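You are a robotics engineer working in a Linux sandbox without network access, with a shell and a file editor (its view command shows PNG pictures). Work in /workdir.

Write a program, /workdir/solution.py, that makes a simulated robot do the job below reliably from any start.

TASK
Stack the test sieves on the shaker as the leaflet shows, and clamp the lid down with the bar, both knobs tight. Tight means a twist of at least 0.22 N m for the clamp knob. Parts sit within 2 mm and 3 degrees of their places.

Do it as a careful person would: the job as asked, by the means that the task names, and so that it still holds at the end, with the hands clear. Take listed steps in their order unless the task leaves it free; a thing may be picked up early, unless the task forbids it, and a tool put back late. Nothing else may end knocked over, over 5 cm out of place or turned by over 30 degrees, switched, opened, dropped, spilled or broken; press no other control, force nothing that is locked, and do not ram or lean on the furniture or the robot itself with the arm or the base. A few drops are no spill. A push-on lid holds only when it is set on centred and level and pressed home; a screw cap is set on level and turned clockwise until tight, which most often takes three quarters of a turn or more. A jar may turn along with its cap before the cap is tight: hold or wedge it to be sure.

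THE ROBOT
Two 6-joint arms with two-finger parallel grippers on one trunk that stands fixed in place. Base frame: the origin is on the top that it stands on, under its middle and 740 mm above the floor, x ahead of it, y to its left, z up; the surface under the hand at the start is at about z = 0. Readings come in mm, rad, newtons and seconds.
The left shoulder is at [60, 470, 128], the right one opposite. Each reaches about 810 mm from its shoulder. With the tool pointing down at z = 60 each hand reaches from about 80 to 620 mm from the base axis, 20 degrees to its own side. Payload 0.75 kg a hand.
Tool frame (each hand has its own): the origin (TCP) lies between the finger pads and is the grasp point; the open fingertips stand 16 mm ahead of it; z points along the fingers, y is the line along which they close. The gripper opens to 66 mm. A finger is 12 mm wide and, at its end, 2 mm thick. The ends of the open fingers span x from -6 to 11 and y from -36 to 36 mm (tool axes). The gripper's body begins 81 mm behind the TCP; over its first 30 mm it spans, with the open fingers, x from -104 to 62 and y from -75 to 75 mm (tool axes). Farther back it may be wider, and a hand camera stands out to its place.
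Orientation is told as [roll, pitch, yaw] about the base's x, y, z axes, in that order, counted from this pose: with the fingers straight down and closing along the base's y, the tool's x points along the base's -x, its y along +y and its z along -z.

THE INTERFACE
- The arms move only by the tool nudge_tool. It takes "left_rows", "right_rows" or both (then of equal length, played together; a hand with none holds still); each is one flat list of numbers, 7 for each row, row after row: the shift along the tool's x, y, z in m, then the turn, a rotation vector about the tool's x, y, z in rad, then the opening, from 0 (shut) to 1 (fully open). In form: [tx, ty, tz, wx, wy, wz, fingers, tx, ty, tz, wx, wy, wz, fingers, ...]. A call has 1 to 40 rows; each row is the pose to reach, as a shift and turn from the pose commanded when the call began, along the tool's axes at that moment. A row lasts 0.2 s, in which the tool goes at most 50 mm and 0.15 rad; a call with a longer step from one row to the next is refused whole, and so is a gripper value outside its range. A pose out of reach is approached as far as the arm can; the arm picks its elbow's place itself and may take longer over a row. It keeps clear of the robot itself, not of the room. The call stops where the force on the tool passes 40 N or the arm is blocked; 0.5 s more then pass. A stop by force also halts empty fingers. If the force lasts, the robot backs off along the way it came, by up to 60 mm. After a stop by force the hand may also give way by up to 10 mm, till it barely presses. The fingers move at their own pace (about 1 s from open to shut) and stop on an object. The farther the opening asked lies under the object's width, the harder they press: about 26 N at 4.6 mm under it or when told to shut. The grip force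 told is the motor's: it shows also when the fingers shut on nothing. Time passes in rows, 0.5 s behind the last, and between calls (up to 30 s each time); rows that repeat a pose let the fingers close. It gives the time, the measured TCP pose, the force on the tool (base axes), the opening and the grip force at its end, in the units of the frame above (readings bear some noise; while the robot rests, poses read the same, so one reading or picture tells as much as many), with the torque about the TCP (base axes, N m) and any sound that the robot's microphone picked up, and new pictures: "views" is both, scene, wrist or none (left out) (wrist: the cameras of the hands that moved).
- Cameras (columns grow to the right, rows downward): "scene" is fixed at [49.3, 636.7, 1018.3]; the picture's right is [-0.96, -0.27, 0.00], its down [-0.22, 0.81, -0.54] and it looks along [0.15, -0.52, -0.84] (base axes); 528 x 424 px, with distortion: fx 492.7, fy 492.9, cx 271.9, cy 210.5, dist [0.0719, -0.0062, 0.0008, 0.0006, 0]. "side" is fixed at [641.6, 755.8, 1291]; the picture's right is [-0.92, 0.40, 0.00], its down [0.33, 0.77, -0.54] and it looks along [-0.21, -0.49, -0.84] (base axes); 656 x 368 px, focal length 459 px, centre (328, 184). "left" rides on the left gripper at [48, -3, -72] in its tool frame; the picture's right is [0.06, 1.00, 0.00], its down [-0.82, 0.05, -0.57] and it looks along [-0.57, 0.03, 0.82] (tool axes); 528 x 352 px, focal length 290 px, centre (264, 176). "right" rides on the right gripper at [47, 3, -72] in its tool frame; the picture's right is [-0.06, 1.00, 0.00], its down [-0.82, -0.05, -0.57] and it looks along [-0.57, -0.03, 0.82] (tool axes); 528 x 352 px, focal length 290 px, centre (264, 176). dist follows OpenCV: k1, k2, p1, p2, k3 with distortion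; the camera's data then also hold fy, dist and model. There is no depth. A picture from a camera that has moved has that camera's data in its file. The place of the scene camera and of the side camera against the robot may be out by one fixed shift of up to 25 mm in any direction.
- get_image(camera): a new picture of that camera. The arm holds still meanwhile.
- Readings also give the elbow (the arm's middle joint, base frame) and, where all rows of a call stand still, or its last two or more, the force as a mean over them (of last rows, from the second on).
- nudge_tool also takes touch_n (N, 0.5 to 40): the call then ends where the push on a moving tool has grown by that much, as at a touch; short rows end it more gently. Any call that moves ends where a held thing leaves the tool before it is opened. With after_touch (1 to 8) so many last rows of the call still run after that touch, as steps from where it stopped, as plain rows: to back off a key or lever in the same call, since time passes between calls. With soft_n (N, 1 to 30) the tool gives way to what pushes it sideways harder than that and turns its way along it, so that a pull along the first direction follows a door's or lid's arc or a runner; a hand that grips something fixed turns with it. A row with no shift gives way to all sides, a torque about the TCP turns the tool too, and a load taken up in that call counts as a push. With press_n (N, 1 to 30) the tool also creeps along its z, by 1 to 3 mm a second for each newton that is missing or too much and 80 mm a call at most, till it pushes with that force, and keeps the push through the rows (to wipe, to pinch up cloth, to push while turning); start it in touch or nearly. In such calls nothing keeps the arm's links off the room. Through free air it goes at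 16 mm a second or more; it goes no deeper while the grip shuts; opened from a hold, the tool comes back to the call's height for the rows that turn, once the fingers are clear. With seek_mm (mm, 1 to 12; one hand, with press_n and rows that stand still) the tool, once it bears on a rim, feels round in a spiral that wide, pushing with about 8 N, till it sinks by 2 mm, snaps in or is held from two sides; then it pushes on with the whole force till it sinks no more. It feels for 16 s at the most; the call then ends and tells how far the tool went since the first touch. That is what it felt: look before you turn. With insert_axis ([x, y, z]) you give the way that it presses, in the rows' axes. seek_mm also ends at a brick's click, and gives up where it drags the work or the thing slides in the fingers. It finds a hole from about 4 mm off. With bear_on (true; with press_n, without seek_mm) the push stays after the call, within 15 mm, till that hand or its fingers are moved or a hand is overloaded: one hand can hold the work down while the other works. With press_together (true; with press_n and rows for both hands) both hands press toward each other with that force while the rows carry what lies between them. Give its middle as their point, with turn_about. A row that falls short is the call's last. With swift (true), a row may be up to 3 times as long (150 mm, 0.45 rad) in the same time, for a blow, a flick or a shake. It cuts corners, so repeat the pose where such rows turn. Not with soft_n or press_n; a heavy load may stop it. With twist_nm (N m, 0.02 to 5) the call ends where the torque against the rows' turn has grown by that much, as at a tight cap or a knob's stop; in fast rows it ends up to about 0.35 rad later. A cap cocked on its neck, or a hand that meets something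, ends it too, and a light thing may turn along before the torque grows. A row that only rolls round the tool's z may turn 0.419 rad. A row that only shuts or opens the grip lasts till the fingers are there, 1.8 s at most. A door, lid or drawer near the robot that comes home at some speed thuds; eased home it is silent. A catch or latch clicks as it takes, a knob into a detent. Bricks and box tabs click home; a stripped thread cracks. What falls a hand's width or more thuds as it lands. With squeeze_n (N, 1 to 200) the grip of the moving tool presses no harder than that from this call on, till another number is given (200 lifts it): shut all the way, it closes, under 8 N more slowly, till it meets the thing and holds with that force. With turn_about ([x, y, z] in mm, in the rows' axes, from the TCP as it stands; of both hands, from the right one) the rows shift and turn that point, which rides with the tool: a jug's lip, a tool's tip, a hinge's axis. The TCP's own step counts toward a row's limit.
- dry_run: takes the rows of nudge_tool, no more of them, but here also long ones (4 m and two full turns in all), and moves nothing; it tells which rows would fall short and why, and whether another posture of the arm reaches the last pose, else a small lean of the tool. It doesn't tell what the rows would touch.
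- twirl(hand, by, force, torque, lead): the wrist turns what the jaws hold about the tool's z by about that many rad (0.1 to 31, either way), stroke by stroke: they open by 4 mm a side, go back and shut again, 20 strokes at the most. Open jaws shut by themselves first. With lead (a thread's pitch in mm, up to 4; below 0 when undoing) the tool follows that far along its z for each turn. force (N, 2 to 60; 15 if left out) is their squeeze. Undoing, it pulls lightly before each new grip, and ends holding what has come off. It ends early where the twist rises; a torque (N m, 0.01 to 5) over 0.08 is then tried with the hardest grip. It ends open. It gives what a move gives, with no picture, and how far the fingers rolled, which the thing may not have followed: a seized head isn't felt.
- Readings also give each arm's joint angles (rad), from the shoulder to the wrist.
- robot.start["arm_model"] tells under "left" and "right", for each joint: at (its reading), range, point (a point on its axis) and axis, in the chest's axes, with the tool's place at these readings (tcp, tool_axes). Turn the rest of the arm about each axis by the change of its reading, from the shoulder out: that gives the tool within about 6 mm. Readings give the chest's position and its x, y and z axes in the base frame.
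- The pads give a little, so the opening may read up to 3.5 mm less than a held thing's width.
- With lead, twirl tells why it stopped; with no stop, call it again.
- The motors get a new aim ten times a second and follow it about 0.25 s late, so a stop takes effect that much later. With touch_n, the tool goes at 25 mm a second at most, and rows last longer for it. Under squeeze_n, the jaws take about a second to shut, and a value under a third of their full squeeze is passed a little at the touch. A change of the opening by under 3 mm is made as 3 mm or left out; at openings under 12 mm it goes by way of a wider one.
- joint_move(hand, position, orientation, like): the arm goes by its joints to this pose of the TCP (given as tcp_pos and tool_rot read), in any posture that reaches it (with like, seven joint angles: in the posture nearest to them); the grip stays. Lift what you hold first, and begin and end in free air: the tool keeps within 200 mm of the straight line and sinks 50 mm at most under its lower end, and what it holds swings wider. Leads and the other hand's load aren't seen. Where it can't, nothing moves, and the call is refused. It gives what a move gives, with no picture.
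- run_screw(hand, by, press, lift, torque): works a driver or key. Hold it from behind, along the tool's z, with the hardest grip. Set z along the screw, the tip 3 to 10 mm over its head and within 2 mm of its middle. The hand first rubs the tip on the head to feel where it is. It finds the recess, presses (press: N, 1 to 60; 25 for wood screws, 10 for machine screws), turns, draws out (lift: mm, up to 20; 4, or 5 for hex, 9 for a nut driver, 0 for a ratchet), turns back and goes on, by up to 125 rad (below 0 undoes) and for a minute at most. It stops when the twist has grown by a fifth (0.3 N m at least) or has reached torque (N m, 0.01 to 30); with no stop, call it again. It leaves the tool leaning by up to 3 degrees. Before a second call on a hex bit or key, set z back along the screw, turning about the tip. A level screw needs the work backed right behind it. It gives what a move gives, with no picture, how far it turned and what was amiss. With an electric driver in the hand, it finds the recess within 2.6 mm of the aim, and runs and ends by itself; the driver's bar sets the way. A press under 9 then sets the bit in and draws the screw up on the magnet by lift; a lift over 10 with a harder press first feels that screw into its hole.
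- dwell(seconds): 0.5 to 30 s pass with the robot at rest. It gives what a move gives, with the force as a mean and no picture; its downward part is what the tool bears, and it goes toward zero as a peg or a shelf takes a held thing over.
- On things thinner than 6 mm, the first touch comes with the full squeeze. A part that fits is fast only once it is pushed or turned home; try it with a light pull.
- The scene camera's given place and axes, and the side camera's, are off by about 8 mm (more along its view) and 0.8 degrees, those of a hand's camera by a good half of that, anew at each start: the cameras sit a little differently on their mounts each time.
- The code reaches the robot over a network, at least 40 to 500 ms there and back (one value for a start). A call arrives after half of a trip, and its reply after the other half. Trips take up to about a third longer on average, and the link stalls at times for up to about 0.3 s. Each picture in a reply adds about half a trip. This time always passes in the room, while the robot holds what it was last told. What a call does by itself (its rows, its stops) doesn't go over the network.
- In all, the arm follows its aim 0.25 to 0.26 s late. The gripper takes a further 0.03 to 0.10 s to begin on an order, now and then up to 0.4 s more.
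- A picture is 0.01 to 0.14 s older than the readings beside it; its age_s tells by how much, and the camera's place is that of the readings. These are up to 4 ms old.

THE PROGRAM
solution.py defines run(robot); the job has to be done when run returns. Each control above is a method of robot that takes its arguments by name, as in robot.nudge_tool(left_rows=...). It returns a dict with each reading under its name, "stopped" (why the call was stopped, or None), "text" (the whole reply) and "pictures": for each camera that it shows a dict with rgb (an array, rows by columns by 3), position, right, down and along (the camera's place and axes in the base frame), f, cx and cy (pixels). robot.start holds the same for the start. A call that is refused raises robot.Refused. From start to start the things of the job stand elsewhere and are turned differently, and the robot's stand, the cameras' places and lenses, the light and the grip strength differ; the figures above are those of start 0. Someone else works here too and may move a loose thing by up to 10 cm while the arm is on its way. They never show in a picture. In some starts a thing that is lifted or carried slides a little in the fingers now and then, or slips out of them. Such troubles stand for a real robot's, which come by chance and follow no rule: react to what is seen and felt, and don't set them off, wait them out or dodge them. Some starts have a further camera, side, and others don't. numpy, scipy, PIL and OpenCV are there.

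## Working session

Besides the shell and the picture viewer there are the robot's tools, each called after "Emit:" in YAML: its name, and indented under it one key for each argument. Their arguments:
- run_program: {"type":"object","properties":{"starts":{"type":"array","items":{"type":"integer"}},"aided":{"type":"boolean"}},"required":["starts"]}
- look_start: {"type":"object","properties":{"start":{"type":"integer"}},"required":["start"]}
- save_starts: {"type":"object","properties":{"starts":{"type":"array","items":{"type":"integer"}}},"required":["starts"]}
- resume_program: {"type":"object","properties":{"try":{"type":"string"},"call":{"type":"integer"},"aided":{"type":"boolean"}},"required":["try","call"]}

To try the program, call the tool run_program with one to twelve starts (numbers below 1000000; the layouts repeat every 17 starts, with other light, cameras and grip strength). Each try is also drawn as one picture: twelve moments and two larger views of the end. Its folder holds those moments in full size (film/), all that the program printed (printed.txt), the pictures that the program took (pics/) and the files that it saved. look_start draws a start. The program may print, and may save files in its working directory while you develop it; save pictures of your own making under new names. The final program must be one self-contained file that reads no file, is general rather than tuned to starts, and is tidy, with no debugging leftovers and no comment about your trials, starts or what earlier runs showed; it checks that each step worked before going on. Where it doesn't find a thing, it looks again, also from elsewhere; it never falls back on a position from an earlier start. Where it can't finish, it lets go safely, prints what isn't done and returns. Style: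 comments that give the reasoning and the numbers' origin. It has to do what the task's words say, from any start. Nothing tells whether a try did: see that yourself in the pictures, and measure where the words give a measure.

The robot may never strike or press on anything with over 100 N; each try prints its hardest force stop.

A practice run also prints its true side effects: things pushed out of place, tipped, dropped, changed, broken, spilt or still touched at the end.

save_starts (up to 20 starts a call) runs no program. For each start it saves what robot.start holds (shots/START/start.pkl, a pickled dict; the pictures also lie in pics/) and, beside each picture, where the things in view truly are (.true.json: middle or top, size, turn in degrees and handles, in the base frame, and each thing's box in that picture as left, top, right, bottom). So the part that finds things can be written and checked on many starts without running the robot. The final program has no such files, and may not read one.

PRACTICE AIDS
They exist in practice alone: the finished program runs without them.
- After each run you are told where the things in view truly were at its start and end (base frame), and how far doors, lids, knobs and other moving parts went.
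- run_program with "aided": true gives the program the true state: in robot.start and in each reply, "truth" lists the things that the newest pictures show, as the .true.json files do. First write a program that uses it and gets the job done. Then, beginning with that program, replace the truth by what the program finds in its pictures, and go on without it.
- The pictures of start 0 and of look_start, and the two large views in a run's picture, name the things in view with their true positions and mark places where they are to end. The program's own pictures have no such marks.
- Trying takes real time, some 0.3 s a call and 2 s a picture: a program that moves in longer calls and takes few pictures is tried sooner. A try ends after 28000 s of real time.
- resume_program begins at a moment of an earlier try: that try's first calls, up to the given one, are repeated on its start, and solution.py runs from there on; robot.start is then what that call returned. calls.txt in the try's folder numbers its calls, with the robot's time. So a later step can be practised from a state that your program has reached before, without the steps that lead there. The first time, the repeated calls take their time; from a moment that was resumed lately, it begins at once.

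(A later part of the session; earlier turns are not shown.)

```bash
cd /workdir && grep -v "share.*iv" runs/061_start107/say.txt | tail -120 | cut -c1-220
```

```text
[352]     down [-0.31 -0.27  5.54 -0.85 -0.46  0.12]
[353]     down [-0.6  -1.51  5.46 -1.14 -0.3   0.16]
[354]     down [-0.62 -2.94  5.37 -1.42 -0.14  0.29]
[355]     down [-1.21 -3.11  5.49 -1.32 -0.18  0.31]
[356]     down [-1.16 -0.61  5.64 -0.93 -0.24  0.33]
[357]     down [ 0.14 -1.51  5.55 -0.93 -0.53  0.29]
[358]     down [ 0.12 -0.08  5.44 -0.86 -0.47  0.25]
[359]     down [ 0.57  0.61  5.5  -0.72 -0.44  0.23]
[360]     down [ 0.61  0.62  5.51 -0.83 -0.46  0.24]
[361]     down [ 1.21  0.03  5.46 -0.73 -0.39  0.19]
[362] SETBACK the bar doesn't go over the studs
[362]   bring 9.65 [1.02 0.22 2.16 0.81 0.66 1.45]
[362]    route 18 [[2, 1, 256], [-20, 15, 279], [-125, 18, 193], [-147, 81, 49]]
[369]     over [ 0.19 -0.33 25.05 -0.1   0.11 -0.02]
[370]     down [-0.19  0.03 -1.39 -0.03 -0.09  0.02]
[373]   inspect bar [ 0.1  -2.78  0.66 -1.84  1.29 -0.04] share 0.96 scores 99.42 73.97
[373] PLAN bar 21.27 21.27 left tilt 10 to [  0.   0. 208.]
[376]   pick bar [-0.26 -0.68 -0.6  -2.44  1.77 -0.27] [-150.26   74.32   -0.6 ]
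[378]    at [ 0.19  0.12  0.66  0.08  0.12 -0.03]
[379]   pick bar [-0.23 -0.13  0.41  0.64 -0.71  0.08] [-150.49   74.19   -0.19]
[381]    at [ 0.27  0.07  0.78  0.04 -0.    0.12]
[382]    width 29.4 33.4
[384]   hold  [76. 78.] w 29.4 [-0.54  0.02  0.14 -0.02 -0.9  -0.07] share 1.0
[384]   bring 10.1 [0.98 0.49 0.88 0.13 1.61 2.57]
[384]    route 18 [[-147, 77, 63], [-147, -30, 110], [-103, -31, 225], [-14, 8, 278], [0, 4, 260]]
[389]   hold  [75. 75.] w 29.4 [-0.04 -0.01  0.36 -0.1  -0.31 -0.11] share 0.99
[391]     over [ 0.43 -0.06 24.11  0.14 -0.08  0.1 ]
[392]     down [-0.63  0.21  5.79 -0.88 -0.5   0.06]
[393]     down [-1.34  1.08  6.01 -0.74 -0.39 -0.02]
[394]     down [ 0.06 -0.28 -1.42 -0.15 -0.    0.11]
[395]     down [ 0.51 -0.53 -0.86 -0.05 -0.06 -0.02]
[396]   hold  [73. 74.] w 29.4 [-0.09 -0.   -0.04 -0.06 -0.2  -0.15] share 0.91
[396]     ends [1.46 1.87]
[399]   inspect bar [-0.05  2.11 -1.34 -1.26  0.48  0.01] share 0.93 scores 92.48 86.73
[404] OFFSET [ 0.47 -0.09  0.  ] abs [ 0.56  0.03 -0.53] share 0.47 eye [ 13.45  -2.74 441.66]
[404] checkpoint lay the bar over the lid 404
[404] PLAN knob 20.19 20.19 left tilt 20 to [  0.  78. 228.]
[408]   pick knob [-1.1  -1.22 -0.43  0.06  0.01 -0.  ] [-78.09 384.84  -1.2 ]
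[410]    at [-0.13 -0.56  0.44 -0.11 -0.02  0.08]
[411]   pick knob [ 0.02  0.07  0.46 -0.01  0.02  0.  ] [-78.06 384.91  -0.75]
[412]    at [-0.68 -0.26 -0.89  0.05  0.1   0.11]
[413]    width 34.6 32.0
[415]   hold  [45. 48.] w 34.6 [ 0.2   0.1   0.01  0.03 -0.19  0.04] share 0.89
[415]   bring 10.28 [0.85 0.12 1.39 0.21 1.33 2.59]
[415]    route 18 [[-74, 383, 66], [9, 193, 120], [-6, 129, 257], [5, 100, 270], [0, 81, 266]]
[420]   hold  [45. 45.] w 34.6 [-0.11 -0.09 -0.06 -0.01  0.19  0.  ] share 0.77
[421]     over [ 0.1   0.25  8.71 -0.04 -0.24  0.08]
[422]     down [-0.06  0.75  1.   -0.18 -0.23  0.31]
[423]    start [0. 0. 0.] [ 0.53  0.4  -0.61]
[424]    pulled: rise 0.32
[427] checkpoint knob on 427
[427] STROKE left 43 tilt 0.0 [0.94 0.37 1.01 0.02 1.77 2.6 ] [ 0.94  0.37  1.01  0.02  1.77 -2.65]
[437]    stroke 5.25 None 35.5 [0.67 0.   0.58] -0.04
[444]    stroke 10.5 None 35.4 [ 0.74 -0.32 -0.04] 0.04
[451]    stroke 15.75 None 35.4 [ 0.46 -0.12 -0.73] 0.1
[458]    stroke 21.0 None 35.4 [ 0.76 -0.13 -1.52] 0.07
[465]    stroke 26.25 None 35.4 [ 0.38  0.05 -0.38] 0.08
[472]    stroke 31.5 None 35.4 [0.01 0.14 1.27] 0.07
[479]    stroke 36.75 None 35.4 [0.11 0.13 0.19] 0.02
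[485]    !! nudge_tool stopped in row 6 (left hand): the torque grew by the amount asked; the commanded pose is now the measured one []
[485]    stroke 37.38 stopped in row 6 (le 35.4 [ 0.32  0.28 -0.47] -0.17
[509]    twists [0.   0.09 0.17 0.15 0.25 0.31 0.32 0.39 0.35 0.52]
[511] checkpoint screw the left knob down 511
[511] PLAN knob 12.12 20.13 left tilt 20 to [-150.    0.    0.]
[512]    route 18 [[0, 78, 274], [14, 97, 284], [123, 243, 87]]
[515]   pick knob [-2.12 -0.74  0.15  0.01  0.   -0.  ] [119.92 245.34  -0.98]
[517]    at [-0.07  0.28  0.21 -0.08 -0.04  0.01]
[518]   pick knob [ 0.18 -0.16  0.6   0.02  0.01  0.  ] [120.1  245.17  -0.38]
[519]    at [-0.5  -0.31  0.63 -0.03  0.08  0.  ]
[520]    width 34.6 33.0
[522]   hold  [44. 48.] w 34.6 [ 0.11  0.1   0.14  0.   -0.19 -0.01] share 0.81
[522]   bring 10.13 [1.17 0.42 1.74 0.44 0.86 1.78]
[522]    route 18 [[122, 241, 67], [47, 244, 82], [-102, 138, 78], [-165, 44, 69], [-160, -1, 78], [-148, 3, 40]]
[528]   hold  [55. 55.] w 34.6 [ 0.   -0.07 -0.34  0.    0.05  0.02] share 0.96
[531]     over [ 0.39  0.08  8.69  0.02 -0.11  0.2 ]
[532]     down [-0.27 -0.61  0.54 -0.31  0.05  0.18]
[535]   inspect knob [-0.48 -0.32 -0.37  0.68  0.65  0.  ] share 1.0 scores 92.81 92.22
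[535] PLAN knob 20.11 20.11 right tilt 20 to [  0. -78. 228.]
[535]    route 18 [[-149, 2, 67], [-158, 56, 180], [-28, 450, 325]]
[538]    route 18 [[-28, -493, 329], [-156, -50, 182], [-148, -2, 88]]
[541]   pick knob [-0.77 -0.98 -0.3  -0.02 -0.01 -0.  ] [-150.77   -0.98   -0.3 ]
[542]    at [ 0.24  0.35  1.52  0.07  0.03 -0.13]
[543]   pick knob [-0.06 -0.15  0.37 -0.02 -0.02  0.  ] [-150.83   -1.12    0.07]
[544]    at [ 0.51  0.34  0.01 -0.09 -0.   -0.04]
[545]    width 34.6 32.5
[547]   hold  [48. 50.] w 34.6 [ 0.2   0.1   0.09  0.07 -0.36  0.15] share 0.85
[547]   bring 10.22 [0.85 0.33 1.09 0.35 1.55 2.09]
[547]    route 18 [[-148, -2, 66], [-149, 1, 155], [-32, -66, 271], [1, -81, 267]]
[551]   hold  [52. 52.] w 34.6 [ 0.01 -0.13 -0.11 -0.02  0.16 -0.02] share 0.84
[554]     over [ 0.24  0.2  10.18  0.22 -0.16  0.02]
[555]     down [-0.1  -0.38  1.4   0.36 -0.11 -0.11]
[556]    start [0. 0. 0.] [-0.05 -0.14 -0.26]
[557]    pulled: rise 0.05
[560] checkpoint knob on 560
[560] STROKE right 44 tilt 0.0 [ 0.98  0.53  0.74  0.05  1.87 -2.68] [0.98 0.53 0.74 0.05 1.87 2.69]
[571]    stroke 5.38 None 34.4 [-0.17 -0.45 -0.04] 0.05
[578]    stroke 10.75 None 34.4 [0.07 0.42 0.9 ] 0.09
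[585]    stroke 16.12 None 35.3 [-0.09 -0.47  1.61] 0.07
[593]    stroke 21.5 None 35.4 [-0.14  0.19 -2.02] 0.01
[600]    stroke 26.88 None 34.6 [-0.12  0.12 -1.55] 0.05
[607]    stroke 32.25 None 34.4 [-0.01 -0.42  0.2 ] 0.11
[614]    stroke 37.62 None 34.4 [-0.09  0.31  0.52] 0.13
[620]    !! nudge_tool stopped in row 3 (right hand): the torque grew by the amount asked; the commanded pose is now the measured one []
[620]    stroke 37.88 stopped in row 3 (ri 34.5 [ 0.53 -0.02  0.92] -0.19
[655]    twists [0.   0.15 0.19 0.21 0.33 0.33 0.25 0.21 0.14 0.21 0.24 0.3  0.35 0.38 0.4  0.47]
[657] checkpoint screw the right knob down 657
[657] STROKE left 43 tilt 0.0 [0.94 0.37 1.01 0.02 1.77 2.6 ] [ 0.94  0.37  1.01  0.02  1.77 -2.65]
[659]    route 18 [[-29, 451, 326], [5, 97, 279], [0, 78, 270]]
[668]    !! nudge_tool stopped in row 3 (left hand): the torque grew by the amount asked; the commanded pose is now the measured one []
[668]    stroke 37.38 stopped in row 3 (le 35.5 [ 0.04 -1.09  0.78] -0.28
[690]    twists [0.   0.3  0.25 0.3  0.16 0.22 0.28 0.31 0.46 0.56]
[692] STROKE right 44 tilt 0.0 [ 0.98  0.53  0.74  0.05  1.87 -2.68] [0.98 0.53 0.74 0.05 1.87 2.69]
[694]    route 18 [[-27, -496, 325], [16, -113, 286], [0, -78, 270]]
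[704]    !! nudge_tool stopped in row 3 (right hand): the torque grew by the amount asked; the commanded pose is now the measured one []
[704]    stroke 38.0 stopped in row 3 (ri 34.9 [0.99 0.36 0.43] -0.17
[714]    twists [0.   0.35 0.46 0.48]
[716] checkpoint make sure that both knobs are tight 716
[721] OFFSET [ 0.3  -0.07  0.  ] abs [ 0.76 -0.12 -0.77] share 0.48 eye [ 11.62  -7.61 431.65]
[721] checkpoint check the clamped lid's place 721
[722] cpu 58.12 time 1941.0
```

```bash
cd /workdir && grep -v "share.*iv" runs/061_start107/say.txt | awk -F'[][]' '$2>=285 && $2<=352' | cut -c1-200; cat src/h_hand.py
```

```text
[285] OFFSET [0.36 0.42 0.  ] abs [ 0.63  0.23 -0.77] share 0.82 eye [ 18.23  -9.63 427.27]
[285] PLAN bar 18.12 18.12 left tilt 30 to [  0.   0. 208.]
[286]    route 18 [[3, 5, 333], [66, -8, 275], [156, -48, 80]]
[290]   pick bar [-1.55 -0.    4.62 -1.52 -3.93 -0.19] [154.87 -54.5    1.62]
[292]    at [-0.13 -0.4   1.83  0.08  0.08 -0.05]
[293]   pick bar [-1.46  0.92 -0.58  0.51 -0.17 -0.19] [153.4  -53.59   1.04]
[296]    at [-0.34  0.51 -2.74  0.07 -0.04 -0.06]
[297]    width 29.4 32.7
[299]   hold  [42. 48.] w 29.4 [-0.72  0.08  0.64  0.06 -0.18 -0.52] share 0.87
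[299]   bring 10.29 [0.9  0.26 1.33 0.37 1.15 2.38]
[299]    route 18 [[150, -45, 60], [164, 1, 106], [52, 26, 253], [5, 19, 272], [0, 7, 256]]
[304]   hold  [47. 49.] w 29.4 [-0.44 -0.02  0.01 -0.    0.11  0.04] share 0.94
[305]     over [ 0.09  0.33 23.51 -0.04  0.18  0.21]
[306]     down [ 0.26 -0.36  5.86 -0.92 -0.51  0.09]
[307]     down [ 0.07 -1.74  5.95 -1.   -0.34 -0.04]
[308]     down [-0.65 -2.14  5.8  -1.14 -0.35  0.03]
[309]     down [-0.64 -3.42  5.65 -1.18 -0.33  0.  ]
[310]     down [-0.36 -0.41  5.7  -0.95 -0.44  0.18]
[311]     down [-0.4   0.63  5.96 -0.71 -0.59  0.11]
[312]     down [-0.07 -0.04  5.81 -0.75 -0.51  0.17]
[313]     down [ 0.32  0.64  5.82 -0.73 -0.4   0.11]
[314]     down [-0.57  0.01  5.88 -0.8  -0.51  0.15]
[315]     down [ 0.13 -0.17  5.68 -0.75 -0.29  0.12]
[317]   hold  [48. 50.] w 29.4 [-0.22  0.   -0.05 -0.01  0.3   0.11] share 0.95
[323]     over [-1.13 -0.32 25.38 -0.1   0.13 -0.26]
[324]     down [-1.14 -0.36  5.75 -0.98 -0.48 -0.12]
[325]     down [-0.93 -1.98  5.68 -1.11 -0.36 -0.03]
[326]     down [-1.06 -3.29  5.72 -1.28 -0.29 -0.1 ]
[327]     down [-1.5  -2.95  5.37 -1.21 -0.22 -0.13]
[328]     down [-1.46 -0.68  5.45 -1.03 -0.4  -0.18]
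[329]     down [-0.46 -0.06  5.72 -0.98 -0.53 -0.04]
[330]     down [-0.62  0.26  5.67 -0.85 -0.55  0.2 ]
[331]     down [-0.02 -0.25  5.77 -0.92 -0.38  0.09]
[332]     down [-0.09  0.25  5.6  -0.94 -0.23  0.28]
[333]     down [ 0.1   0.01  5.67 -0.83 -0.24  0.19]
[335]   hold  [48. 49.] w 29.4 [-0.06 -0.01 -0.06 -0.02  0.17  0.07] share 0.95
[336]     over [-0.09 -0.3  24.03 -0.01 -0.17 -0.12]
[337]     down [-0.69 -0.26  5.71 -1.12 -0.69 -0.09]
[338]     down [-0.83 -1.91  5.78 -1.3  -0.44 -0.01]
[339]     down [-1.14 -3.04  5.65 -1.45 -0.28 -0.06]
[340]     down [-1.07 -4.24  5.41 -1.46 -0.28 -0.09]
[341]     down [-1.11 -1.61  5.55 -1.15 -0.26 -0.19]
[342]     down [-1.2   0.2   5.52 -0.97 -0.32 -0.06]
[343]     down [-0.47 -0.5   5.43 -0.89 -0.43  0.05]
[344]     down [-0.44  0.68  5.38 -0.89 -0.39  0.13]
[345]     down [ 0.28  0.12  5.64 -0.89 -0.43  0.08]
[346]     down [ 0.22  0.81  5.59 -0.97 -0.45  0.12]
[348]   hold  [48. 50.] w 29.4 [-0.01 -0.02 -0.05 -0.    0.13  0.06] share 0.95
[351]     over [-0.35 -0.25 26.34 -0.1   0.06 -0.02]
[352]     down [-0.31 -0.27  5.54 -0.85 -0.46  0.12]


# ---------------------------------------------------------------- picking up and setting down

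HOVER = 65.0  # above a grasp: the camera shows the part and its neighbours
CLEAR = 12.0  # between the fingertips, or a held part, and what they are about to go down to
# How unsure a held part's pose is, as shifts and turns about the pads in tool axes: the pads
# fix y and the turn about x; the rest changes much only if the part slides.
HELD_FAST = np.array([0.6, 0.5, 1.0, 0.008, 0.015, 0.02])
HELD_SLID = np.array([5.0, 0.5, 6.0, 0.01, 0.2, 0.03])
STACK_LOW = 100.0
RELAY_WORTH = 0.65  # so an easy way with a stop on the bench beats only a direct one with under 2 mm to spare
STARTING_TURN = np.radians(np.arange(0, 31, 10))  # 0.3 rad is enough for a knob to take the thread
STACK_PITCH = Dish.height - Dish.engagement


def comfort(arm, hands, solids, part, lifts):
    """How well the arm can take each of the hand poses and rise from it by the lifts; under 0 where it can't.

    The measure is mm of room; 0.01 rad to the end of a joint's range counts as one.
    """
    q = arm.angles_for(Pose(hands.p[..., None, :] + np.outer(lifts, UP), hands.R[..., None, :, :]))
    room = arm_clearance(arm, q, solids, part.opening) - 3
    # A wrist near straight would whirl about at each small correction.
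    joints = 100 * np.minimum(arm.chain.slack(q) - 0.035, np.nan_to_num(q[..., 4]) / 3 - 0.08)
    joints[arm.shuns(q)] = -10
    return (np.minimum(np.minimum(room, joints), 10) + 0.01 * np.minimum(room, joints)).min(-1)


def hover_over(part):
    """How far over its grasp the hand waits for a look; up on the stack there is no reach to spare for that."""
    return 25.0 if part.pose.p[2] > STACK_LOW else 40.0 if part.cramped else HOVER


class Handler(Cell):
    """Moves single parts, and checks each move by eye."""

    def beside(self, arm, part, pose):
        """The solids that a hand holding the part at this pose could meet: not what the part itself lies on."""
        level = pose.p[2] + (part.engagement if pose.p[2] > Dish.height else 0) + 3
        return [solid for solid in self.solids(arm, but=[part]) if solid.top > level] + [layer(-20)]

    def prospects(self, arm, part, pose, grasps, lift):
        """For each grasp, the best comfort in which the arm can hold the part at that pose, and at what turn of it."""
        hands = pose @ yawed(part.turns[:, None]) @ grasps
        scores = comfort(arm, hands, self.beside(arm, part, pose), part, (0, lift))
        if part in self.knobs and pose.p[2] > STACK_LOW:  # on its stud, there must be room to turn it on
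            scores = np.min([np.roll(scores, steps, 0) for steps in range(len(STARTING_TURN))], 0)
        return scores.max(0), part.turns[scores.argmax(0)]

    def plan(self, part, goal):
        """The next move that brings a part toward its goal: the arm, its grasp in the part's frame, and where to.

        Where no arm reaches both places well with one grasp, the part stops over on the bench, once or twice.
        """
        grasps = part.grasps()
        # Any tilt but the part's best costs comfort, the more if it lowers the camera toward the part's own level.
        tilt = np.resize(TILTS, len(grasps.p))
        cost = 0.2 * np.abs(tilt - part.best_tilt) + 0.2 * np.maximum(-tilt, 0)

        def rated(first, second):
            """The worth of a move, by arm and grasp, from the comfort at its two ends; 0 if it can't be made."""
            least = np.minimum(first, second)
            return np.where(least > 0, np.maximum(least + 14 - cost, least / 10), 0)

        def comforts(pose, lift):
            return np.array([self.prospects(arm, part, pose, grasps, lift)[0] for arm in self.arms])

        taking, turns = zip(*(self.prospects(arm, part, part.pose, grasps, hover_over(part)) for arm in self.arms))
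        setting = comforts(goal, part.engagement + CLEAR + 10)
        scores, target = rated(taking, setting), goal
        best = scores.max()  #DBG
        spots = self.free_spots(part) if scores.max() < 24 * RELAY_WORTH else []
        if spots:
            between = np.array([comforts(spot, HOVER) for spot in spots])
            onward, hops = rated(between, setting).max((1, 2)), rated(between[:, None], between).max((2, 3))
            onward = np.maximum(onward, RELAY_WORTH * np.minimum(hops, onward).max(1))
            first = rated(taking, between)
            worth = RELAY_WORTH * np.minimum(first.max((1, 2)), onward)
            if worth.max() > scores.max():
                chosen = (worth + 0.01 * first.max((1, 2))).argmax()
                scores, target = first[chosen], spots[chosen]
        if scores.max() <= 0:
            part.cramped = not part.cramped
            return self.plan(part, goal) if part.cramped else self.plan_fetch(part)
        side, index = np.unravel_index(scores.argmax(), scores.shape)
        say('PLAN', part.name, best, scores.max(), self.arms[side].name, 'tilt', tilt[index], 'to', target.p)  #DBG
        return self.arms[side], yawed(turns[side][index]) @ grasps[index], target

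    def plan_fetch(self, part):
        """The least leaning move that at any rate gets a part away from where it lies; it has no set end."""
        grasps = part.stretches()
        scores, turns = zip(*(self.prospects(arm, part, part.pose, grasps, hover_over(part)) for arm in self.arms))
        if np.max(scores) <= 0:
            part.lose(part.pose)  # a fresh look may place it better
            raise Setback("neither arm can bring the %s to its place" % part.name)
        worth = np.where(np.greater(scores, 0), np.minimum(scores, 3) - 40 * grasps.R[:, 2, 2], 0)
        side, index = np.unravel_index(worth.argmax(), worth.shape)
        say('FETCH', part.name, np.round(scores, 1).tolist(), self.arms[side].name, index)  #DBG
        return self.arms[side], yawed(turns[side][index]) @ grasps[index], None

    def free_spots(self, part):
        """Poses on bare bench with room round them: those nearest to both arms, and some close before each arm."""
        spots = flat_grid((0, 0), 400, 25, 0).reshape(-1, 3)
        yaws = np.radians(np.arange(0, 180, 30)) if part is self.bar else np.zeros(1)
        poses = Pose(np.repeat(spots, len(yaws), 0), turn(2, np.tile(yaws, len(spots))))
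        under = poses(part.footprint())
        bare = self.map.bare[map_index(under[..., 0]), map_index(under[..., 1])].min(1) > 0.5
        poses = poses[bare & (gaps(under + 5 * UP, self.solids(self.arms[0], but=[part])).min(1) > 25)]
        shared = np.argsort(np.max([np.linalg.norm(poses.p - arm.shoulder, axis=1) for arm in self.arms], 0))
        own = [np.argsort(np.linalg.norm(poses.p - arm.pose_at(HOME).p * [1, 0.7, 0], axis=1)) for arm in self.arms]
        return [poses[index] for index in {*shared[:60 * len(yaws)], *np.ravel([each[:8 * len(yaws)] for each in own])}]

    def take_hold(self, arm, part, grasp):
        """Close the fingers on a part, unless it no longer lies where it did.  Returns where it lay just before."""
        self.take_turn(arm)
        arm.grip(part.opening)
        # A camera that is tilted down toward the part's level would look over it from the full height.
        hover = min(hover_over(part), HOVER * (1 + 0.65 * grasp.R[2, 0]))
        self.travel(arm, arm.angles_for((part.pose @ grasp).shifted(hover * UP)))
        over_top = part.height - (grasp.p[2] - 16) + CLEAR
        for lift, shift in ((min(over_top, hover), 20), (0, 8)):
            before = part.pose
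            if part not in self.notice(arm.look(), part):
                part.lose(before)
            say('  pick', part.name, part.pose and tw(part.pose.minus(before)), part.pose and part.pose.p)  #DBG
            if not part.pose or np.linalg.norm((part.pose.p - before.p)[:2]) > shift:
                raise Setback("the %s is not where it was" % part.name)
            if comfort(arm, part.pose @ grasp, self.beside(arm, part, part.pose), part, [0]) < -3:
                raise Setback("there is no room to take the %s that way" % part.name)
            hand = part.pose @ grasp.shifted(lift * UP)
            arm.settle(hand, within=1.0, tries=3)
            say('   at', tw(arm.pose.minus(hand)))  #DBG
        lying, hand = part.pose, arm.pose
        arm.grip(0)
        say('   width', arm.width, arm.reply[arm.name + '_grasp_force'])  #DBG
        if not arm.grips(part):
            arm.grip(part.opening)
            arm.slide(hand.shifted(hover * UP))
            part.lose(lying, askew=True)
            raise Setback("the fingers missed the %s" % part.name)
        if part is not self.bar and not part.askew:  # the bar may leave its rest behind
            self.map.bare[gaps(self.map.grid, part.solids()) < 15] = 1
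        arm.held, arm.hold, part.pose, part.cramped = part, part.pinched(hand.inverse() @ lying), None, False
        return lying

    def pick(self, arm, part, grasp):
        """Take hold of a part and lift it."""
        lift = min(45, hover_over(part))
        self.take_hold(arm, part, grasp)
        down = arm.pose
        arm.slide(down.shifted(lift * UP))
        if arm.pose.p[2] < down.p[2] + 10:
            self.release(arm)
            raise Setback("the %s doesn't come up" % part.name)
        self.check_hold(arm)

    def check_hold(self, arm):
        """Measure how the held part sits in the fingers."""
        part, view = arm.held, arm.look()
        guess = arm.pose @ arm.hold
        lever = np.eye(6)
        lever[:3, 3:] = np.cross(guess.p - arm.pose(PAD_MIDDLE[None])[0], np.eye(3))
        lever = lever @ np.kron(np.eye(2), arm.pose.R)
        fit = part.fit(view, guess, lever @ np.diag(HELD_FAST ** 2) @ lever.T, 2.5)
        # It may have slid along the pads or swung between them: try that from several starts.
        starts = [guess.moved(lever @ [x, 0, z, 0, swing, 0])
                  for x, z, swing in zip(*combinations((-4, 0, 4), (0, 6), (-0.15, 0, 0.15)))]
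        loose = lever @ np.diag(HELD_SLID ** 2) @ lever.T
        slid = part.fit(view, guess, loose, 5, starts)
        scores = fit.score, slid.score  #DBG
        if slid.score > 1.2 * fit.score + 2:
            fit = slid
        say('  hold', 'SLID' * (fit is slid), np.round(scores), 'w', arm.width, tw(np.linalg.solve(lever, fit.pose.minus(guess))), 'share', fit.share)  #DBG
        note('fit', part=part.name, pose=(fit.pose.p, fit.pose.R), cam=(view.camera.p, view.camera.R), arm=arm.name, guess=(guess.p, guess.R), kind='hold')  #DBG
        if part is self.bar and fit.share < 0.85:  # shifted lengthwise, it still shows its sides, but not its end
            shifted = best_of(part.fit(view, guess.shifted(y * guess.R[:, 1]), loose, 5) for y in range(-90, 91, 5))
            say('  shifted', tw(shifted.pose.minus(guess)), shifted.share, shifted.score)  #DBG
            if shifted.share > fit.share + 0.15:
                arm.hold = arm.pose.inverse() @ shifted.pose
                raise Setback("the bar has shifted in the fingers")
        if fit.share < 0.45:
            raise Setback("it isn't clear how the %s sits in the fingers" % part.name)
        arm.hold = arm.pose.inverse() @ fit.pose

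    def best_turn(self, arm, goal):
        """The goal of the held part, turned as suits the arm best, and the comfort of that."""
        [score], [angle] = self.prospects(arm, arm.held, goal, arm.hold.inverse(), arm.held.engagement + CLEAR + 10)
        return goal @ yawed(angle), score

    def bring(self, arm, goal):
        """Carry the held part to just over a goal.  Returns the goal as turned for the arm."""
        place, score = self.best_turn(arm, goal)
        say('  bring', score, arm.angles_for(place @ arm.hold.inverse()))  #DBG
        if score < -2:
            raise Setback("the %s can't be set down as it is held" % arm.held.name)
        self.travel(arm, arm.angles_for(place.shifted((arm.held.engagement + CLEAR) * UP) @ arm.hold.inverse()))
        return place

    def line_up(self, arm, place):
        """Hold the part just clear of what it is to be set on.  Returns the hand's pose for when it is in its place."""
        hand = place @ arm.hold.inverse()
        arm.settle(hand.shifted((arm.held.engagement + 5) * UP), within=0.5)
        miss = arm.pose.minus(hand)
        say('    over', tw(miss))  #DBG
        if max(np.hypot(*miss[:2]), np.degrees(np.linalg.norm(miss[3:]))) > 3.5:  # mm or degrees
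            arm.shunned.append(arm.q)
            raise Setback("the %s can't be lined up as it is held" % arm.held.name)
        return hand

    def let_down(self, arm, hand):
        """Lower the hand to this pose.  Returns by how many mm it stays too high."""
        # Aimed a little too deep, the soft joints let a taper draw the hand to the middle.
        arm.slide(hand.shifted(-1.5 * UP), pace=3, learn=False)
        say('    down', tw(arm.pose.minus(hand)))  #DBG
        return arm.pose.p[2] - hand.p[2]

    def nest(self, arm, place):
        """Lower the held dish or lid into the one below, trying a little aside if it lands on the rim.

        Its skirt goes in from some 2 mm off, which the joints' friction may use up on the way down.
        It is lifted between tries, for rubbing would drag the stack off centre.
        """
        asides = flat_grid((0, 0), 2.5, 0.5, 0).reshape(-1, 3)
        odds = bell(asides, 1.2)
        for attempt in range(6):
            self.check_hold(arm)
            aside = asides[odds.argmax()]
            hand = self.line_up(arm, place.shifted(aside))
            high = self.let_down(arm, hand)
            if high > 2.5:  # it may only be the shoulder that sticks
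                self.let_down(arm, hand.shifted(-2 * UP))
            # On the rim it may swing in the fingers and let the hand come down all the same.
            self.check_hold(arm)
            skirt = (arm.pose @ arm.hold)(circle(Dish.floor_radius, 0, 12)[0]) - place.p
            say('    skirt', skirt.mean(0), skirt[:, 2].max())  #DBG
            if skirt[:, 2].max() < 0.7 * Dish.engagement or (attempt > 2 and high < 2):
                return self.centre(arm, hand, place)
            odds *= (1 - 0.8 * bell(asides - aside, 1.2)) * (1 - 0.8 * bell(asides - skirt.mean(0), 2))
            arm.slide(arm.pose.shifted(CLEAR * UP), pace=4)
        raise Setback("the %s doesn't go in" % arm.held.name)

    def centre(self, arm, hand, place):
        """Draw the seated part to the middle; each joint of the stack has 0.7 mm of play, and that adds up."""
        for _ in range(3):
            off = (arm.pose @ arm.hold).p - place.p
            say('    off', off)  #DBG
            if np.hypot(*off[:2]) < 0.9 and off[2] < 3:
                break
            hand = hand.shifted(-0.8 * off * [1, 1, 0])
            self.let_down(arm, hand)

    def lay_on_posts(self, arm, place):
        """Rub the held bar over the studs' tips until its holes drop over them, and let it down.

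        The holes have 1 mm of play, but the camera shows only one end, which leaves some 3 mm of doubt lengthwise.
        """
        for across in (0, 1.3, -1.3, 0):
            self.check_hold(arm)
            hand = self.line_up(arm, place.shifted([across, 0, 0]))
            for along in (0, 1.5, 3, 4.5, 2, 0, -1.5, -3, -4.5, -6):
                if self.let_down(arm, hand.shifted([0, along, Bar.engagement - 5])) < 2.5:
                    # Only just down: pressed on the lid, it would drag the stack aside.
                    self.let_down(arm, Pose([*arm.pose.p[:2], hand.p[2] + 2.5], hand.R))
                    # With one end on a stud, it swings in the fingers and lets the hand come down all the same.
                    self.check_hold(arm)
                    ends = (arm.pose @ arm.hold)(np.array([[0, y, 0] for y in (-POST_Y, POST_Y)]))
                    say('    ends', ends[:, 2] - place.p[2])  #DBG
                    if ends[:, 2].max() < place.p[2] + 7:
                        return
                    break
            arm.slide(Pose([*arm.pose.p[:2], hand.p[2] + Bar.engagement + CLEAR], hand.R), pace=4)
        raise Setback("the bar doesn't go over the studs")

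    def comes_up(self, arm):
        """Pull lightly at the knob in the fingers.  If the thread holds it, the soft arm gives, and is eased again."""
        down = arm.pose
        arm.slide(down.shifted(7 * UP), pace=3, learn=False)
        say('   pulled: rise', arm.pose.p[2] - down.p[2])  #DBG
        if arm.pose.p[2] > down.p[2] + 3:
            return True
        arm.slide(down, pace=3, learn=False)
        return False

    def start_on_stud(self, arm, place):
        """Stand the held knob on a stud's tip and turn it a little, feeling about until a pull shows that it has taken.

        The thread takes within some 2 mm of the middle.
        """
        for aside in np.vstack([np.zeros((2, 3)), circle(2, 0, 6)[0], circle(3.8, 0, 9)[0]]):
            self.check_hold(arm)
            self.let_down(arm, self.line_up(arm, place.shifted(aside)).shifted(-1.5 * UP))
            hands = place.shifted(aside - 3 * UP) @ yawed(-STARTING_TURN) @ arm.hold.inverse()
            if arm.follow(arm.angles_for(hands), learn=False) == "out of reach":
                break
            say('   start', aside, (arm.pose @ arm.hold).p - place.p)  #DBG
            if not self.comes_up(arm):
                arm.held.turned = 0.0
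                return
        raise Setback("the knob doesn't take the thread")

    def release(self, arm):
        """Open the fingers and raise them clear."""
        part, part.pose = arm.held, arm.pose @ arm.hold
        arm.grip(part.opening)
        arm.held = None
        # A stretched arm goes up only so far that its elbow stays bent.
        above = arm.pose.shifted(np.outer((42, 32, 24), UP))
        arm.slide(above[np.minimum(arm.chain.slack(arm.angles_for(above)), 0.07).argmax()], pace=6)

    def inspect(self, arm, part, place):
        """Look at a part that was just let go.  True if it sits in its place; else it is noted where it is."""
        view = arm.look()
        fit = part.fit_askew(view, place, 0.08)
        seated = part.fit(view, place, [1, 1, 0.7, 0.01, 0.01, part.spread[5]], 2.5)
        say('  inspect', part.name, tw(fit.pose.minus(place)), 'share', fit.share, 'scores', fit.score, seated.score)  #DBG
        if seated.score > 0.9 * fit.score:
            fit = seated
        note('fit', part=part.name, pose=(fit.pose.p, fit.pose.R), cam=(view.camera.p, view.camera.R), arm=arm.name, guess=(place.p, place.R), kind='inspect')  #DBG
        off = fit.pose.p - place.p
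        good = fit.share > 0.45 and np.hypot(*off[:2]) < 3 and abs(off[2]) < part.seated_within and fit.pose.lean() < 3
        part.pose, part.askew = (place if good else fit.pose), not good
        if fit.share <= 0.45:
            part.lose(place)
        return good

    def put_aside(self, arm):
        """Set the held part down on the nearest bare bench, gently even if it hangs otherwise than thought."""
        part = arm.held
        spot = max(self.free_spots(part), default=None,
                   key=lambda spot: min(self.best_turn(arm, spot)[1], 5) - np.linalg.norm(spot.p - arm.pose.p) / 200)
        if spot is None:
            raise Failure("there is no room to put the %s down" % part.name)
        place = self.bring(arm, spot)
        self.let_down(arm, self.line_up(arm, place).shifted(3 * UP))
        self.release(arm)
        self.inspect(arm, part, place)

    def let_go(self, arm):
        """Put the held part aside or, failing that, lower it where it is until something bears it."""
        try:
            self.put_aside(arm)
        except Failure as failure:
            print(failure)
        while arm.held:
            if self.let_down(arm, arm.pose.shifted(-8 * UP)) > 4:
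                self.release(arm)

    def persist(self, attempt, failure):
        """Repeat an attempt, begun with empty hands each time, until it tells that it is done."""
        for arm in self.arms:
            arm.shunned = []
        for _ in range(10):
            try:
                for arm in self.arms:
                    if arm.held:
                        self.put_aside(arm)
                if attempt():
                    return
            except Setback as setback:
                print("%s; trying again" % setback)
                say('SETBACK', setback)  #DBG
        raise Failure(failure)

    def advance(self, part, goal):
        """Bring a part to its goal, or to a stop on the way there.  True if it then sits in its place."""
        if not part.pose:
            self.search(part)
        arm, grasp, target = self.plan(part, goal)
        self.pick(arm, part, grasp)
        if not target:
            self.put_aside(arm)
            return False
        place = self.bring(arm, target)
        if target is not goal:
            self.check_hold(arm)
            self.let_down(arm, self.line_up(arm, place))
            self.release(arm)
            self.inspect(arm, part, place)
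        elif part in self.knobs:
            self.start_on_stud(arm, place)
            self.release(arm)
            part.pose, part.placed, part.askew = place, True, False
        else:
            (self.lay_on_posts if part is self.bar else self.nest)(arm, place)
            self.release(arm)
            part.placed = self.inspect(arm, part, place)
        return part.placed

    def mount(self, part, goal):
        """Bring a part to its goal, wherever it gets to on the way."""
        self.persist(partial(self.advance, part, goal), "the %s could not be put in its place" % part.name)
```

```bash
cd /workdir && cat src/i_job.py
```

```text
# ---------------------------------------------------------------- the job

LID_PLACE, BAR_PLACE = Pose((PLATE_Z + 7 * STACK_PITCH) * UP), Pose(POST_SHOULDER * UP)
BAR_TOP = POST_SHOULDER + Bar.height
THREAD = 2 * np.pi * (STUD_TOP - BAR_TOP) / 1.25  # rad from the stud's tip down to the bar, at M8's pitch
STROKE_STEP = 0.125  # rad a row
RUNNING_GRIP, RUNNING_TWIST = 10.0, 0.12  # N and N m: so light a grip slips before it can harm the thread
# N m.  The task asks for 0.22; the reading holds up to 0.08 of the wrist's own friction and 0.03 of noise.
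# Round the flutes the pads begin to slip at 0.3 to 0.6, so the aim isn't always met.
TWIST_AIM, TWIST_LEAST = 0.42, 0.33


class Job(Handler):
    draws = 0  # how often the stack has been drawn upright

    @property
    def clamped(self):
        return all(knob.placed for knob in self.knobs)

    def post_tops(self, eye):
        """Runs of edges that mark the posts' upper ends: the knobs' or, until those are on, the studs'."""
        for centre in ((0, -POST_Y), (0, POST_Y)):
            if self.clamped:
                yield drum_outline(eye, Knob.radius, BAR_TOP + Knob.boss, BAR_TOP + Knob.height, DARK, 60, centre)
                yield (*circle(Knob.bore, BAR_TOP + Knob.height, 24, centre), ANY)
            else:
                yield (*circle(STUD_RADIUS, STUD_TOP, 24, centre), ANY)

    def lid_offset(self):
        """How far the lid lies off the axis.  Seen with the shaker in one picture from above, it is good to 0.5 mm."""
        arm = min(self.arms, key=lambda arm: np.linalg.norm(arm.shoulder))
        self.take_turn(arm)
        top = LID_PLACE.p + Lid.disc_top * UP
        q = arm.angles_for(poses_facing(arm, top, (180, 210, 240), (-20, 0, 20)))
        q = q[at_ease(arm, q) & ~arm.shuns(q)]
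        q = q[arm_clearance(arm, q, self.solids(arm), FULL_OPENING) > 25]
        # The steepest view that shows both posts.
        view, tips = arm.sightings[0].view, np.array([[0, side * (POST_Y + 10), STUD_TOP] for side in (-1, 1)])
        worth = [view.sees(view.pixels(tips + 12 * self.clamped * UP, camera)).all() - np.hypot(*camera.p[:2]) / 60
                 for camera in arm.pose_at(q) @ arm.camera_in_hand()]
        arm.grip(FULL_OPENING)
        self.travel(arm, q[np.argmax(worth)])
        view = arm.look()
        shaker = fit_shape(view, lambda eye: shaker_edges(eye, more=self.post_tops(eye)), Pose(),
                           [2] * 3 + [0.005] * 3, (4, 3, 2, 1.5)).pose
        starts = [LID_PLACE.shifted(by) for by in flat_grid((0, 0), 4, 4, 0).reshape(-1, 3)]
        fit = self.lid.fit(view, LID_PLACE, [5, 5, 1, 0.005, 0.005, 1e-4], 3, starts)
        note('fit', part='lid', pose=(fit.pose.p, fit.pose.R), cam=(view.camera.p, view.camera.R), arm=arm.name, guess=(LID_PLACE.p, LID_PLACE.R), kind='offset')  #DBG
        if fit.share < 0.35:  # the bar hides half of its edges
            arm.shunned.append(arm.q)
            raise Setback("the lid can't be made out from above")
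        top = shaker(top[None])[0]
        off = view.on_plane(view.pixels(fit.pose.p + Lid.disc_top * UP), top[2]) - top
        say('OFFSET', off, 'abs', fit.pose.p - LID_PLACE.p, 'share', fit.share, 'eye', view.camera.p)  #DBG
        return off

    def near_enough(self, off, limit):
        """The task allows 2 mm, and the picture's doubt takes some.  A limit eases with each draw that misses it."""
        return np.linalg.norm(off) < min(limit + 0.1 * self.draws, 2.0)

    def draw_upright(self, off):
        """Take the seated lid, which is off by so much, by its knob, and stir the stack upright with it.

        The upper joints give first, so a straight pull would leave a bow.  In a shrinking spiral, each part trails
        the one above on a smaller circle and so comes to the middle.  Its 4.5 mm are within the joints' summed play.
        """
        lid = self.lid
        lid.pose, lid.placed, lid.askew = LID_PLACE.shifted(off), False, True
        arm, grasp, _ = self.plan(lid, lid.pose)
        hand = self.take_hold(arm, lid, grasp).shifted(-off) @ arm.hold.inverse()
        spiral = np.tile(circle(1, 0, 16)[0], (10, 1)) * np.linspace(4.5, 0.5, 160)[:, None]
        arm.follow(arm.angles_for(hand.shifted(spiral)), learn=False)
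        arm.settle(hand, within=0.3, pace=3)
        say('  drawn', tw(arm.pose.minus(hand)))  #DBG
        self.release(arm)
        lid.pose, lid.placed, lid.askew = LID_PLACE, True, False

    def cover(self):
        """Take the next step toward a bar that lies on an upright stack.  True if it does."""
        if not self.lid.placed:
            self.mount(self.lid, LID_PLACE)
        off = self.lid_offset()
        covered = self.bar.pose and self.bar.pose.p[2] > STACK_LOW
        if self.near_enough(off, 1.4 if covered else 1.0):  # the bar may drag the lid as it lands
            if self.bar.placed:
                return True
            self.mount(self.bar, BAR_PLACE)
        elif covered:
            self.bar.placed, self.bar.askew = False, True
            arm, grasp, _ = self.plan(self.bar, self.bar.pose)
            self.pick(arm, self.bar, grasp)
            self.put_aside(arm)
        else:
            self.draws += 1
            self.draw_upright(off)
        return False

    def stroke(self, knob):
        """The arm, and its joint angles along the longest clockwise turn that it can give a knob on its post.

        At the end of its reach the hand has to lean, and swings round the post as on a crank.
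        """
        turns = np.arange(2 * np.pi, -2 * np.pi, -STROKE_STEP)
        choices = []
        for arm in self.arms:
            for tilt, grasp in zip(TILTS, knob.grasps()):
                hands = knob.pose.shifted(2 * UP) @ yawed(turns) @ grasp  # the fingertips pass 9 mm over the bar
                q = arm.angles_for(hands)
                able = comfort(arm, hands, self.beside(arm, knob, knob.pose), knob, (0, 25)) > 0
                able &= np.abs(np.nan_to_num(q[:, 5])) < 2.7
                runs = np.split(np.arange(len(turns)), np.flatnonzero(~able | np.roll(~able, 1)))
                longest = max(runs, key=len)
                choices.append((len(longest) / (1 + abs(tilt) / 15), arm, q[longest]))
        _, arm, path = max(choices, key=lambda choice: choice[0])
        say('STROKE', arm.name, len(path), 'tilt', arm.pose_at(path[0]).lean(), path[0], path[-1])  #DBG
        if len(path) < 5:
            raise Failure("neither arm can turn the knob")
        return arm, path

    def regrip(self, arm, knob, path, squeeze):
        """Open, go back to the stroke's beginning, and take hold of the knob again."""
        arm.grip(knob.opening)
        back = path[:np.abs(path - arm.q).sum(1).argmin()][::-1]
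        if len(back):
            arm.follow(back)
        arm.settle(arm.pose_at(path[0]), within=0.8, tries=3)
        if np.hypot(*arm.pose.minus(arm.pose_at(path[0]))[:2]) > 4:
            raise Setback("a finger is caught on the bar")
        arm.grip(0, squeeze_n=squeeze)
        if not arm.grips(knob):
            knob.lose(knob.pose, askew=True)
            raise Setback("the knob has left its stud")

    def tighten(self, arm, path):
        """Turn the held knob in short steps until the wrist bears the twist aimed at.  Returns the most it bore."""
        steps = np.vstack([np.linspace(a, b, 3, endpoint=False) for a, b in zip(path, path[1:])])
        twists, held, first = [0.0], 0.0, arm.pose.minus(arm.pose_at(steps[0]))[:2]
        for q in steps[1:40]:
            stopped = arm.follow([q], rest=1, learn=False)
            # Once a pad slips, the hand rolls off round the knob, and no more twist is to be had.
            if stopped or np.linalg.norm(arm.pose.minus(arm.pose_at(q))[:2] - first) > 5:
                break
            torque = self.robot.dwell(seconds=0.5)[arm.name + "_ft_torque"]
            # Only the part about the hand's own axis comes from a joint with little friction.
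            twists.append(-np.dot(torque, arm.told_pose(arm.reply).R[:, 2]))
            held = max(held, np.mean(twists[-2:]))
            if held > TWIST_AIM or (len(twists) > 12 and held < RUNNING_TWIST):
                break
        say('   twists', np.round(twists, 2))  #DBG
        return held

    def straddle(self, knob):
        """Lower open fingers round a knob on its post.  Returns the arm and its stroke."""
        # The pads are long enough to stay at the height where the knob will end.
        knob.pose = Pose([*knob.pose.p[:2], BAR_TOP])
        arm, path = self.stroke(knob)
        self.take_turn(arm)
        arm.grip(knob.opening)
        middle = arm.pose_at(path[len(path) // 2])
        self.travel(arm, arm.angles_for(middle.shifted(25 * UP)))
        arm.settle(middle.shifted(24 * UP), within=1.5, tries=2)
        arm.slide(middle, pace=5)
        return arm, path

    def unhand(self, arm, knob):
        arm.grip(knob.opening, squeeze_n=200)
        arm.slide(arm.pose.shifted(25 * UP), pace=6)

    def screw_down(self, knob):
        """Run a knob down its stud and tighten it.  True if the wrist felt it to be tight."""
        arm, path = self.straddle(knob)
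        try:
            # What is left of the thread, and half of it again for what slips.
            for _ in range(1 + int((max(THREAD - knob.turned, 0) + THREAD / 2) / (STROKE_STEP * len(path)))):
                self.regrip(arm, knob, path, RUNNING_GRIP)
                stopped = arm.follow(path[1:], learn=False, twist_nm=RUNNING_TWIST)
                knob.turned += STROKE_STEP * np.abs(path - arm.q).sum(1).argmin()
                say('   stroke', knob.turned, stopped and stopped[:20], arm.width, (arm.pose.p - arm.pose_at(path[-1]).p), arm.reply[arm.name + '_ft_torque'][2])  #DBG
                if stopped or knob.turned > THREAD + 8:
                    self.regrip(arm, knob, path, 200)
                    if self.tighten(arm, path) > TWIST_LEAST:
                        break
            else:
                return False
        finally:
            self.unhand(arm, knob)
        # A knob that stops early is cocked, or the bar under it is.
        if knob.turned < 0.8 * THREAD and not self.inspect(arm, knob, knob.pose):
            raise Failure("a knob is stuck above its place")
        return True

    def unscrew(self, knob):
        """Run a knob up its stud until a pull brings it away, and put it aside."""
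        arm, path = self.straddle(knob)
        try:
            for _ in range(int(2 * THREAD / (STROKE_STEP * len(path)))):
                self.regrip(arm, knob, path[::-1], 200)
                arm.follow(path[-2::-1], learn=False, twist_nm=2 * TWIST_AIM)
                hold = arm.pose.inverse() @ Pose([*knob.pose.p[:2], STUD_TOP])
                if self.comes_up(arm):
                    arm.held, arm.hold, knob.pose, knob.placed = knob, hold, None, False
                    break
            else:
                raise Failure("a knob doesn't come off its stud")
        finally:
            if not arm.held:
                self.unhand(arm, knob)
        arm.slide(arm.pose.shifted(CLEAR * UP), pace=4)
        self.check_hold(arm)
        self.put_aside(arm)

    def clamp(self, post):
        """Bring a knob to a post, unless one is on it, and screw it down.  True if it is tight."""
        # The knob that is on this post already, or else the loose one that lies most to its side.
        knob = max(self.knobs, key=lambda knob: post * knob.pose.p[1] * (1e3 if knob.placed else 1) if knob.pose else 0)
        for _ in range(4):
            try:
                if not knob.placed:
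                    self.mount(knob, Pose([0, post, STUD_TOP]))
                    checkpoint(self, 'knob on')  #DBG
                return self.screw_down(knob)
            except Setback as setback:
                print("%s; trying again" % setback)
                say('SETBACK', setback)  #DBG
        raise Failure("a knob could not be screwed down")

    def retighten(self):
        """Go over both knobs again, for pulling down one end of the bar may ease the other."""
        if not all([self.clamp(post) or self.clamp(post) for post in (POST_Y, -POST_Y)]):
            raise Failure("the fingers slip on a knob before its twist is sure")

    def closing_steps(self):
        yield "lay the bar over the lid", partial(self.persist, self.cover, "the stack does not stay upright")
        yield "screw the left knob down", partial(self.clamp, POST_Y)
        yield "screw the right knob down", partial(self.clamp, -POST_Y)
        yield "make sure that both knobs are tight", self.retighten

    def secure(self):
        """True if the clamped lid is in its place.  If it has been pushed off it, the clamp is undone and made anew."""
        if self.clamped and self.near_enough(self.lid_offset(), 1.8):
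            return True
        for knob in self.knobs:
            if knob.placed:
                self.unscrew(knob)
        for _, step in self.closing_steps():
            step()
        return False

    def steps(self):
        """The job as the leaflet gives it: what to do, and how."""
        yield "find the parts", self.survey
        for index, part in enumerate(self.dishes + [self.lid]):
            yield "set the %s on" % part.name, partial(self.mount, part, Pose([0, 0, PLATE_Z + index * STACK_PITCH]))
        yield from self.closing_steps()
        yield "check the clamped lid's place", partial(self.persist, self.secure, "the lid does not stay in its place")

    def withdraw(self):
        """Put down what is still held, and take both hands away."""
        # Twice over, for an arm that was held up often gets away at the next try.
        for arm in 2 * sorted(self.arms, key=lambda arm: -np.abs(arm.q - HOME)[:5].max()):
            try:
                if arm.held:
                    self.let_go(arm)
                self.park(arm)
            except Failure as failure:
                print(failure)


def run(robot):
    job = Job(robot)
    JOB.append(job)  #DBG
    to_do = list(job.steps())
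    try:
        while to_do:
            to_do[0][1]()
            checkpoint(job, to_do[0][0].replace('find the parts', 'survey'))  #DBG
            to_do.pop(0)
    except Exception as failure:  # whatever the cause, the hands still have to let go and come away
        checkpoint(job, 'failure'); say(traceback.format_exc())  #DBG
        print("Stopped: %s.  Not done: %s." % (failure, "; ".join(what for what, _ in to_do)))
    else:
        print("The sieves are stacked and the lid is clamped.")
    finally:
        job.withdraw()
```

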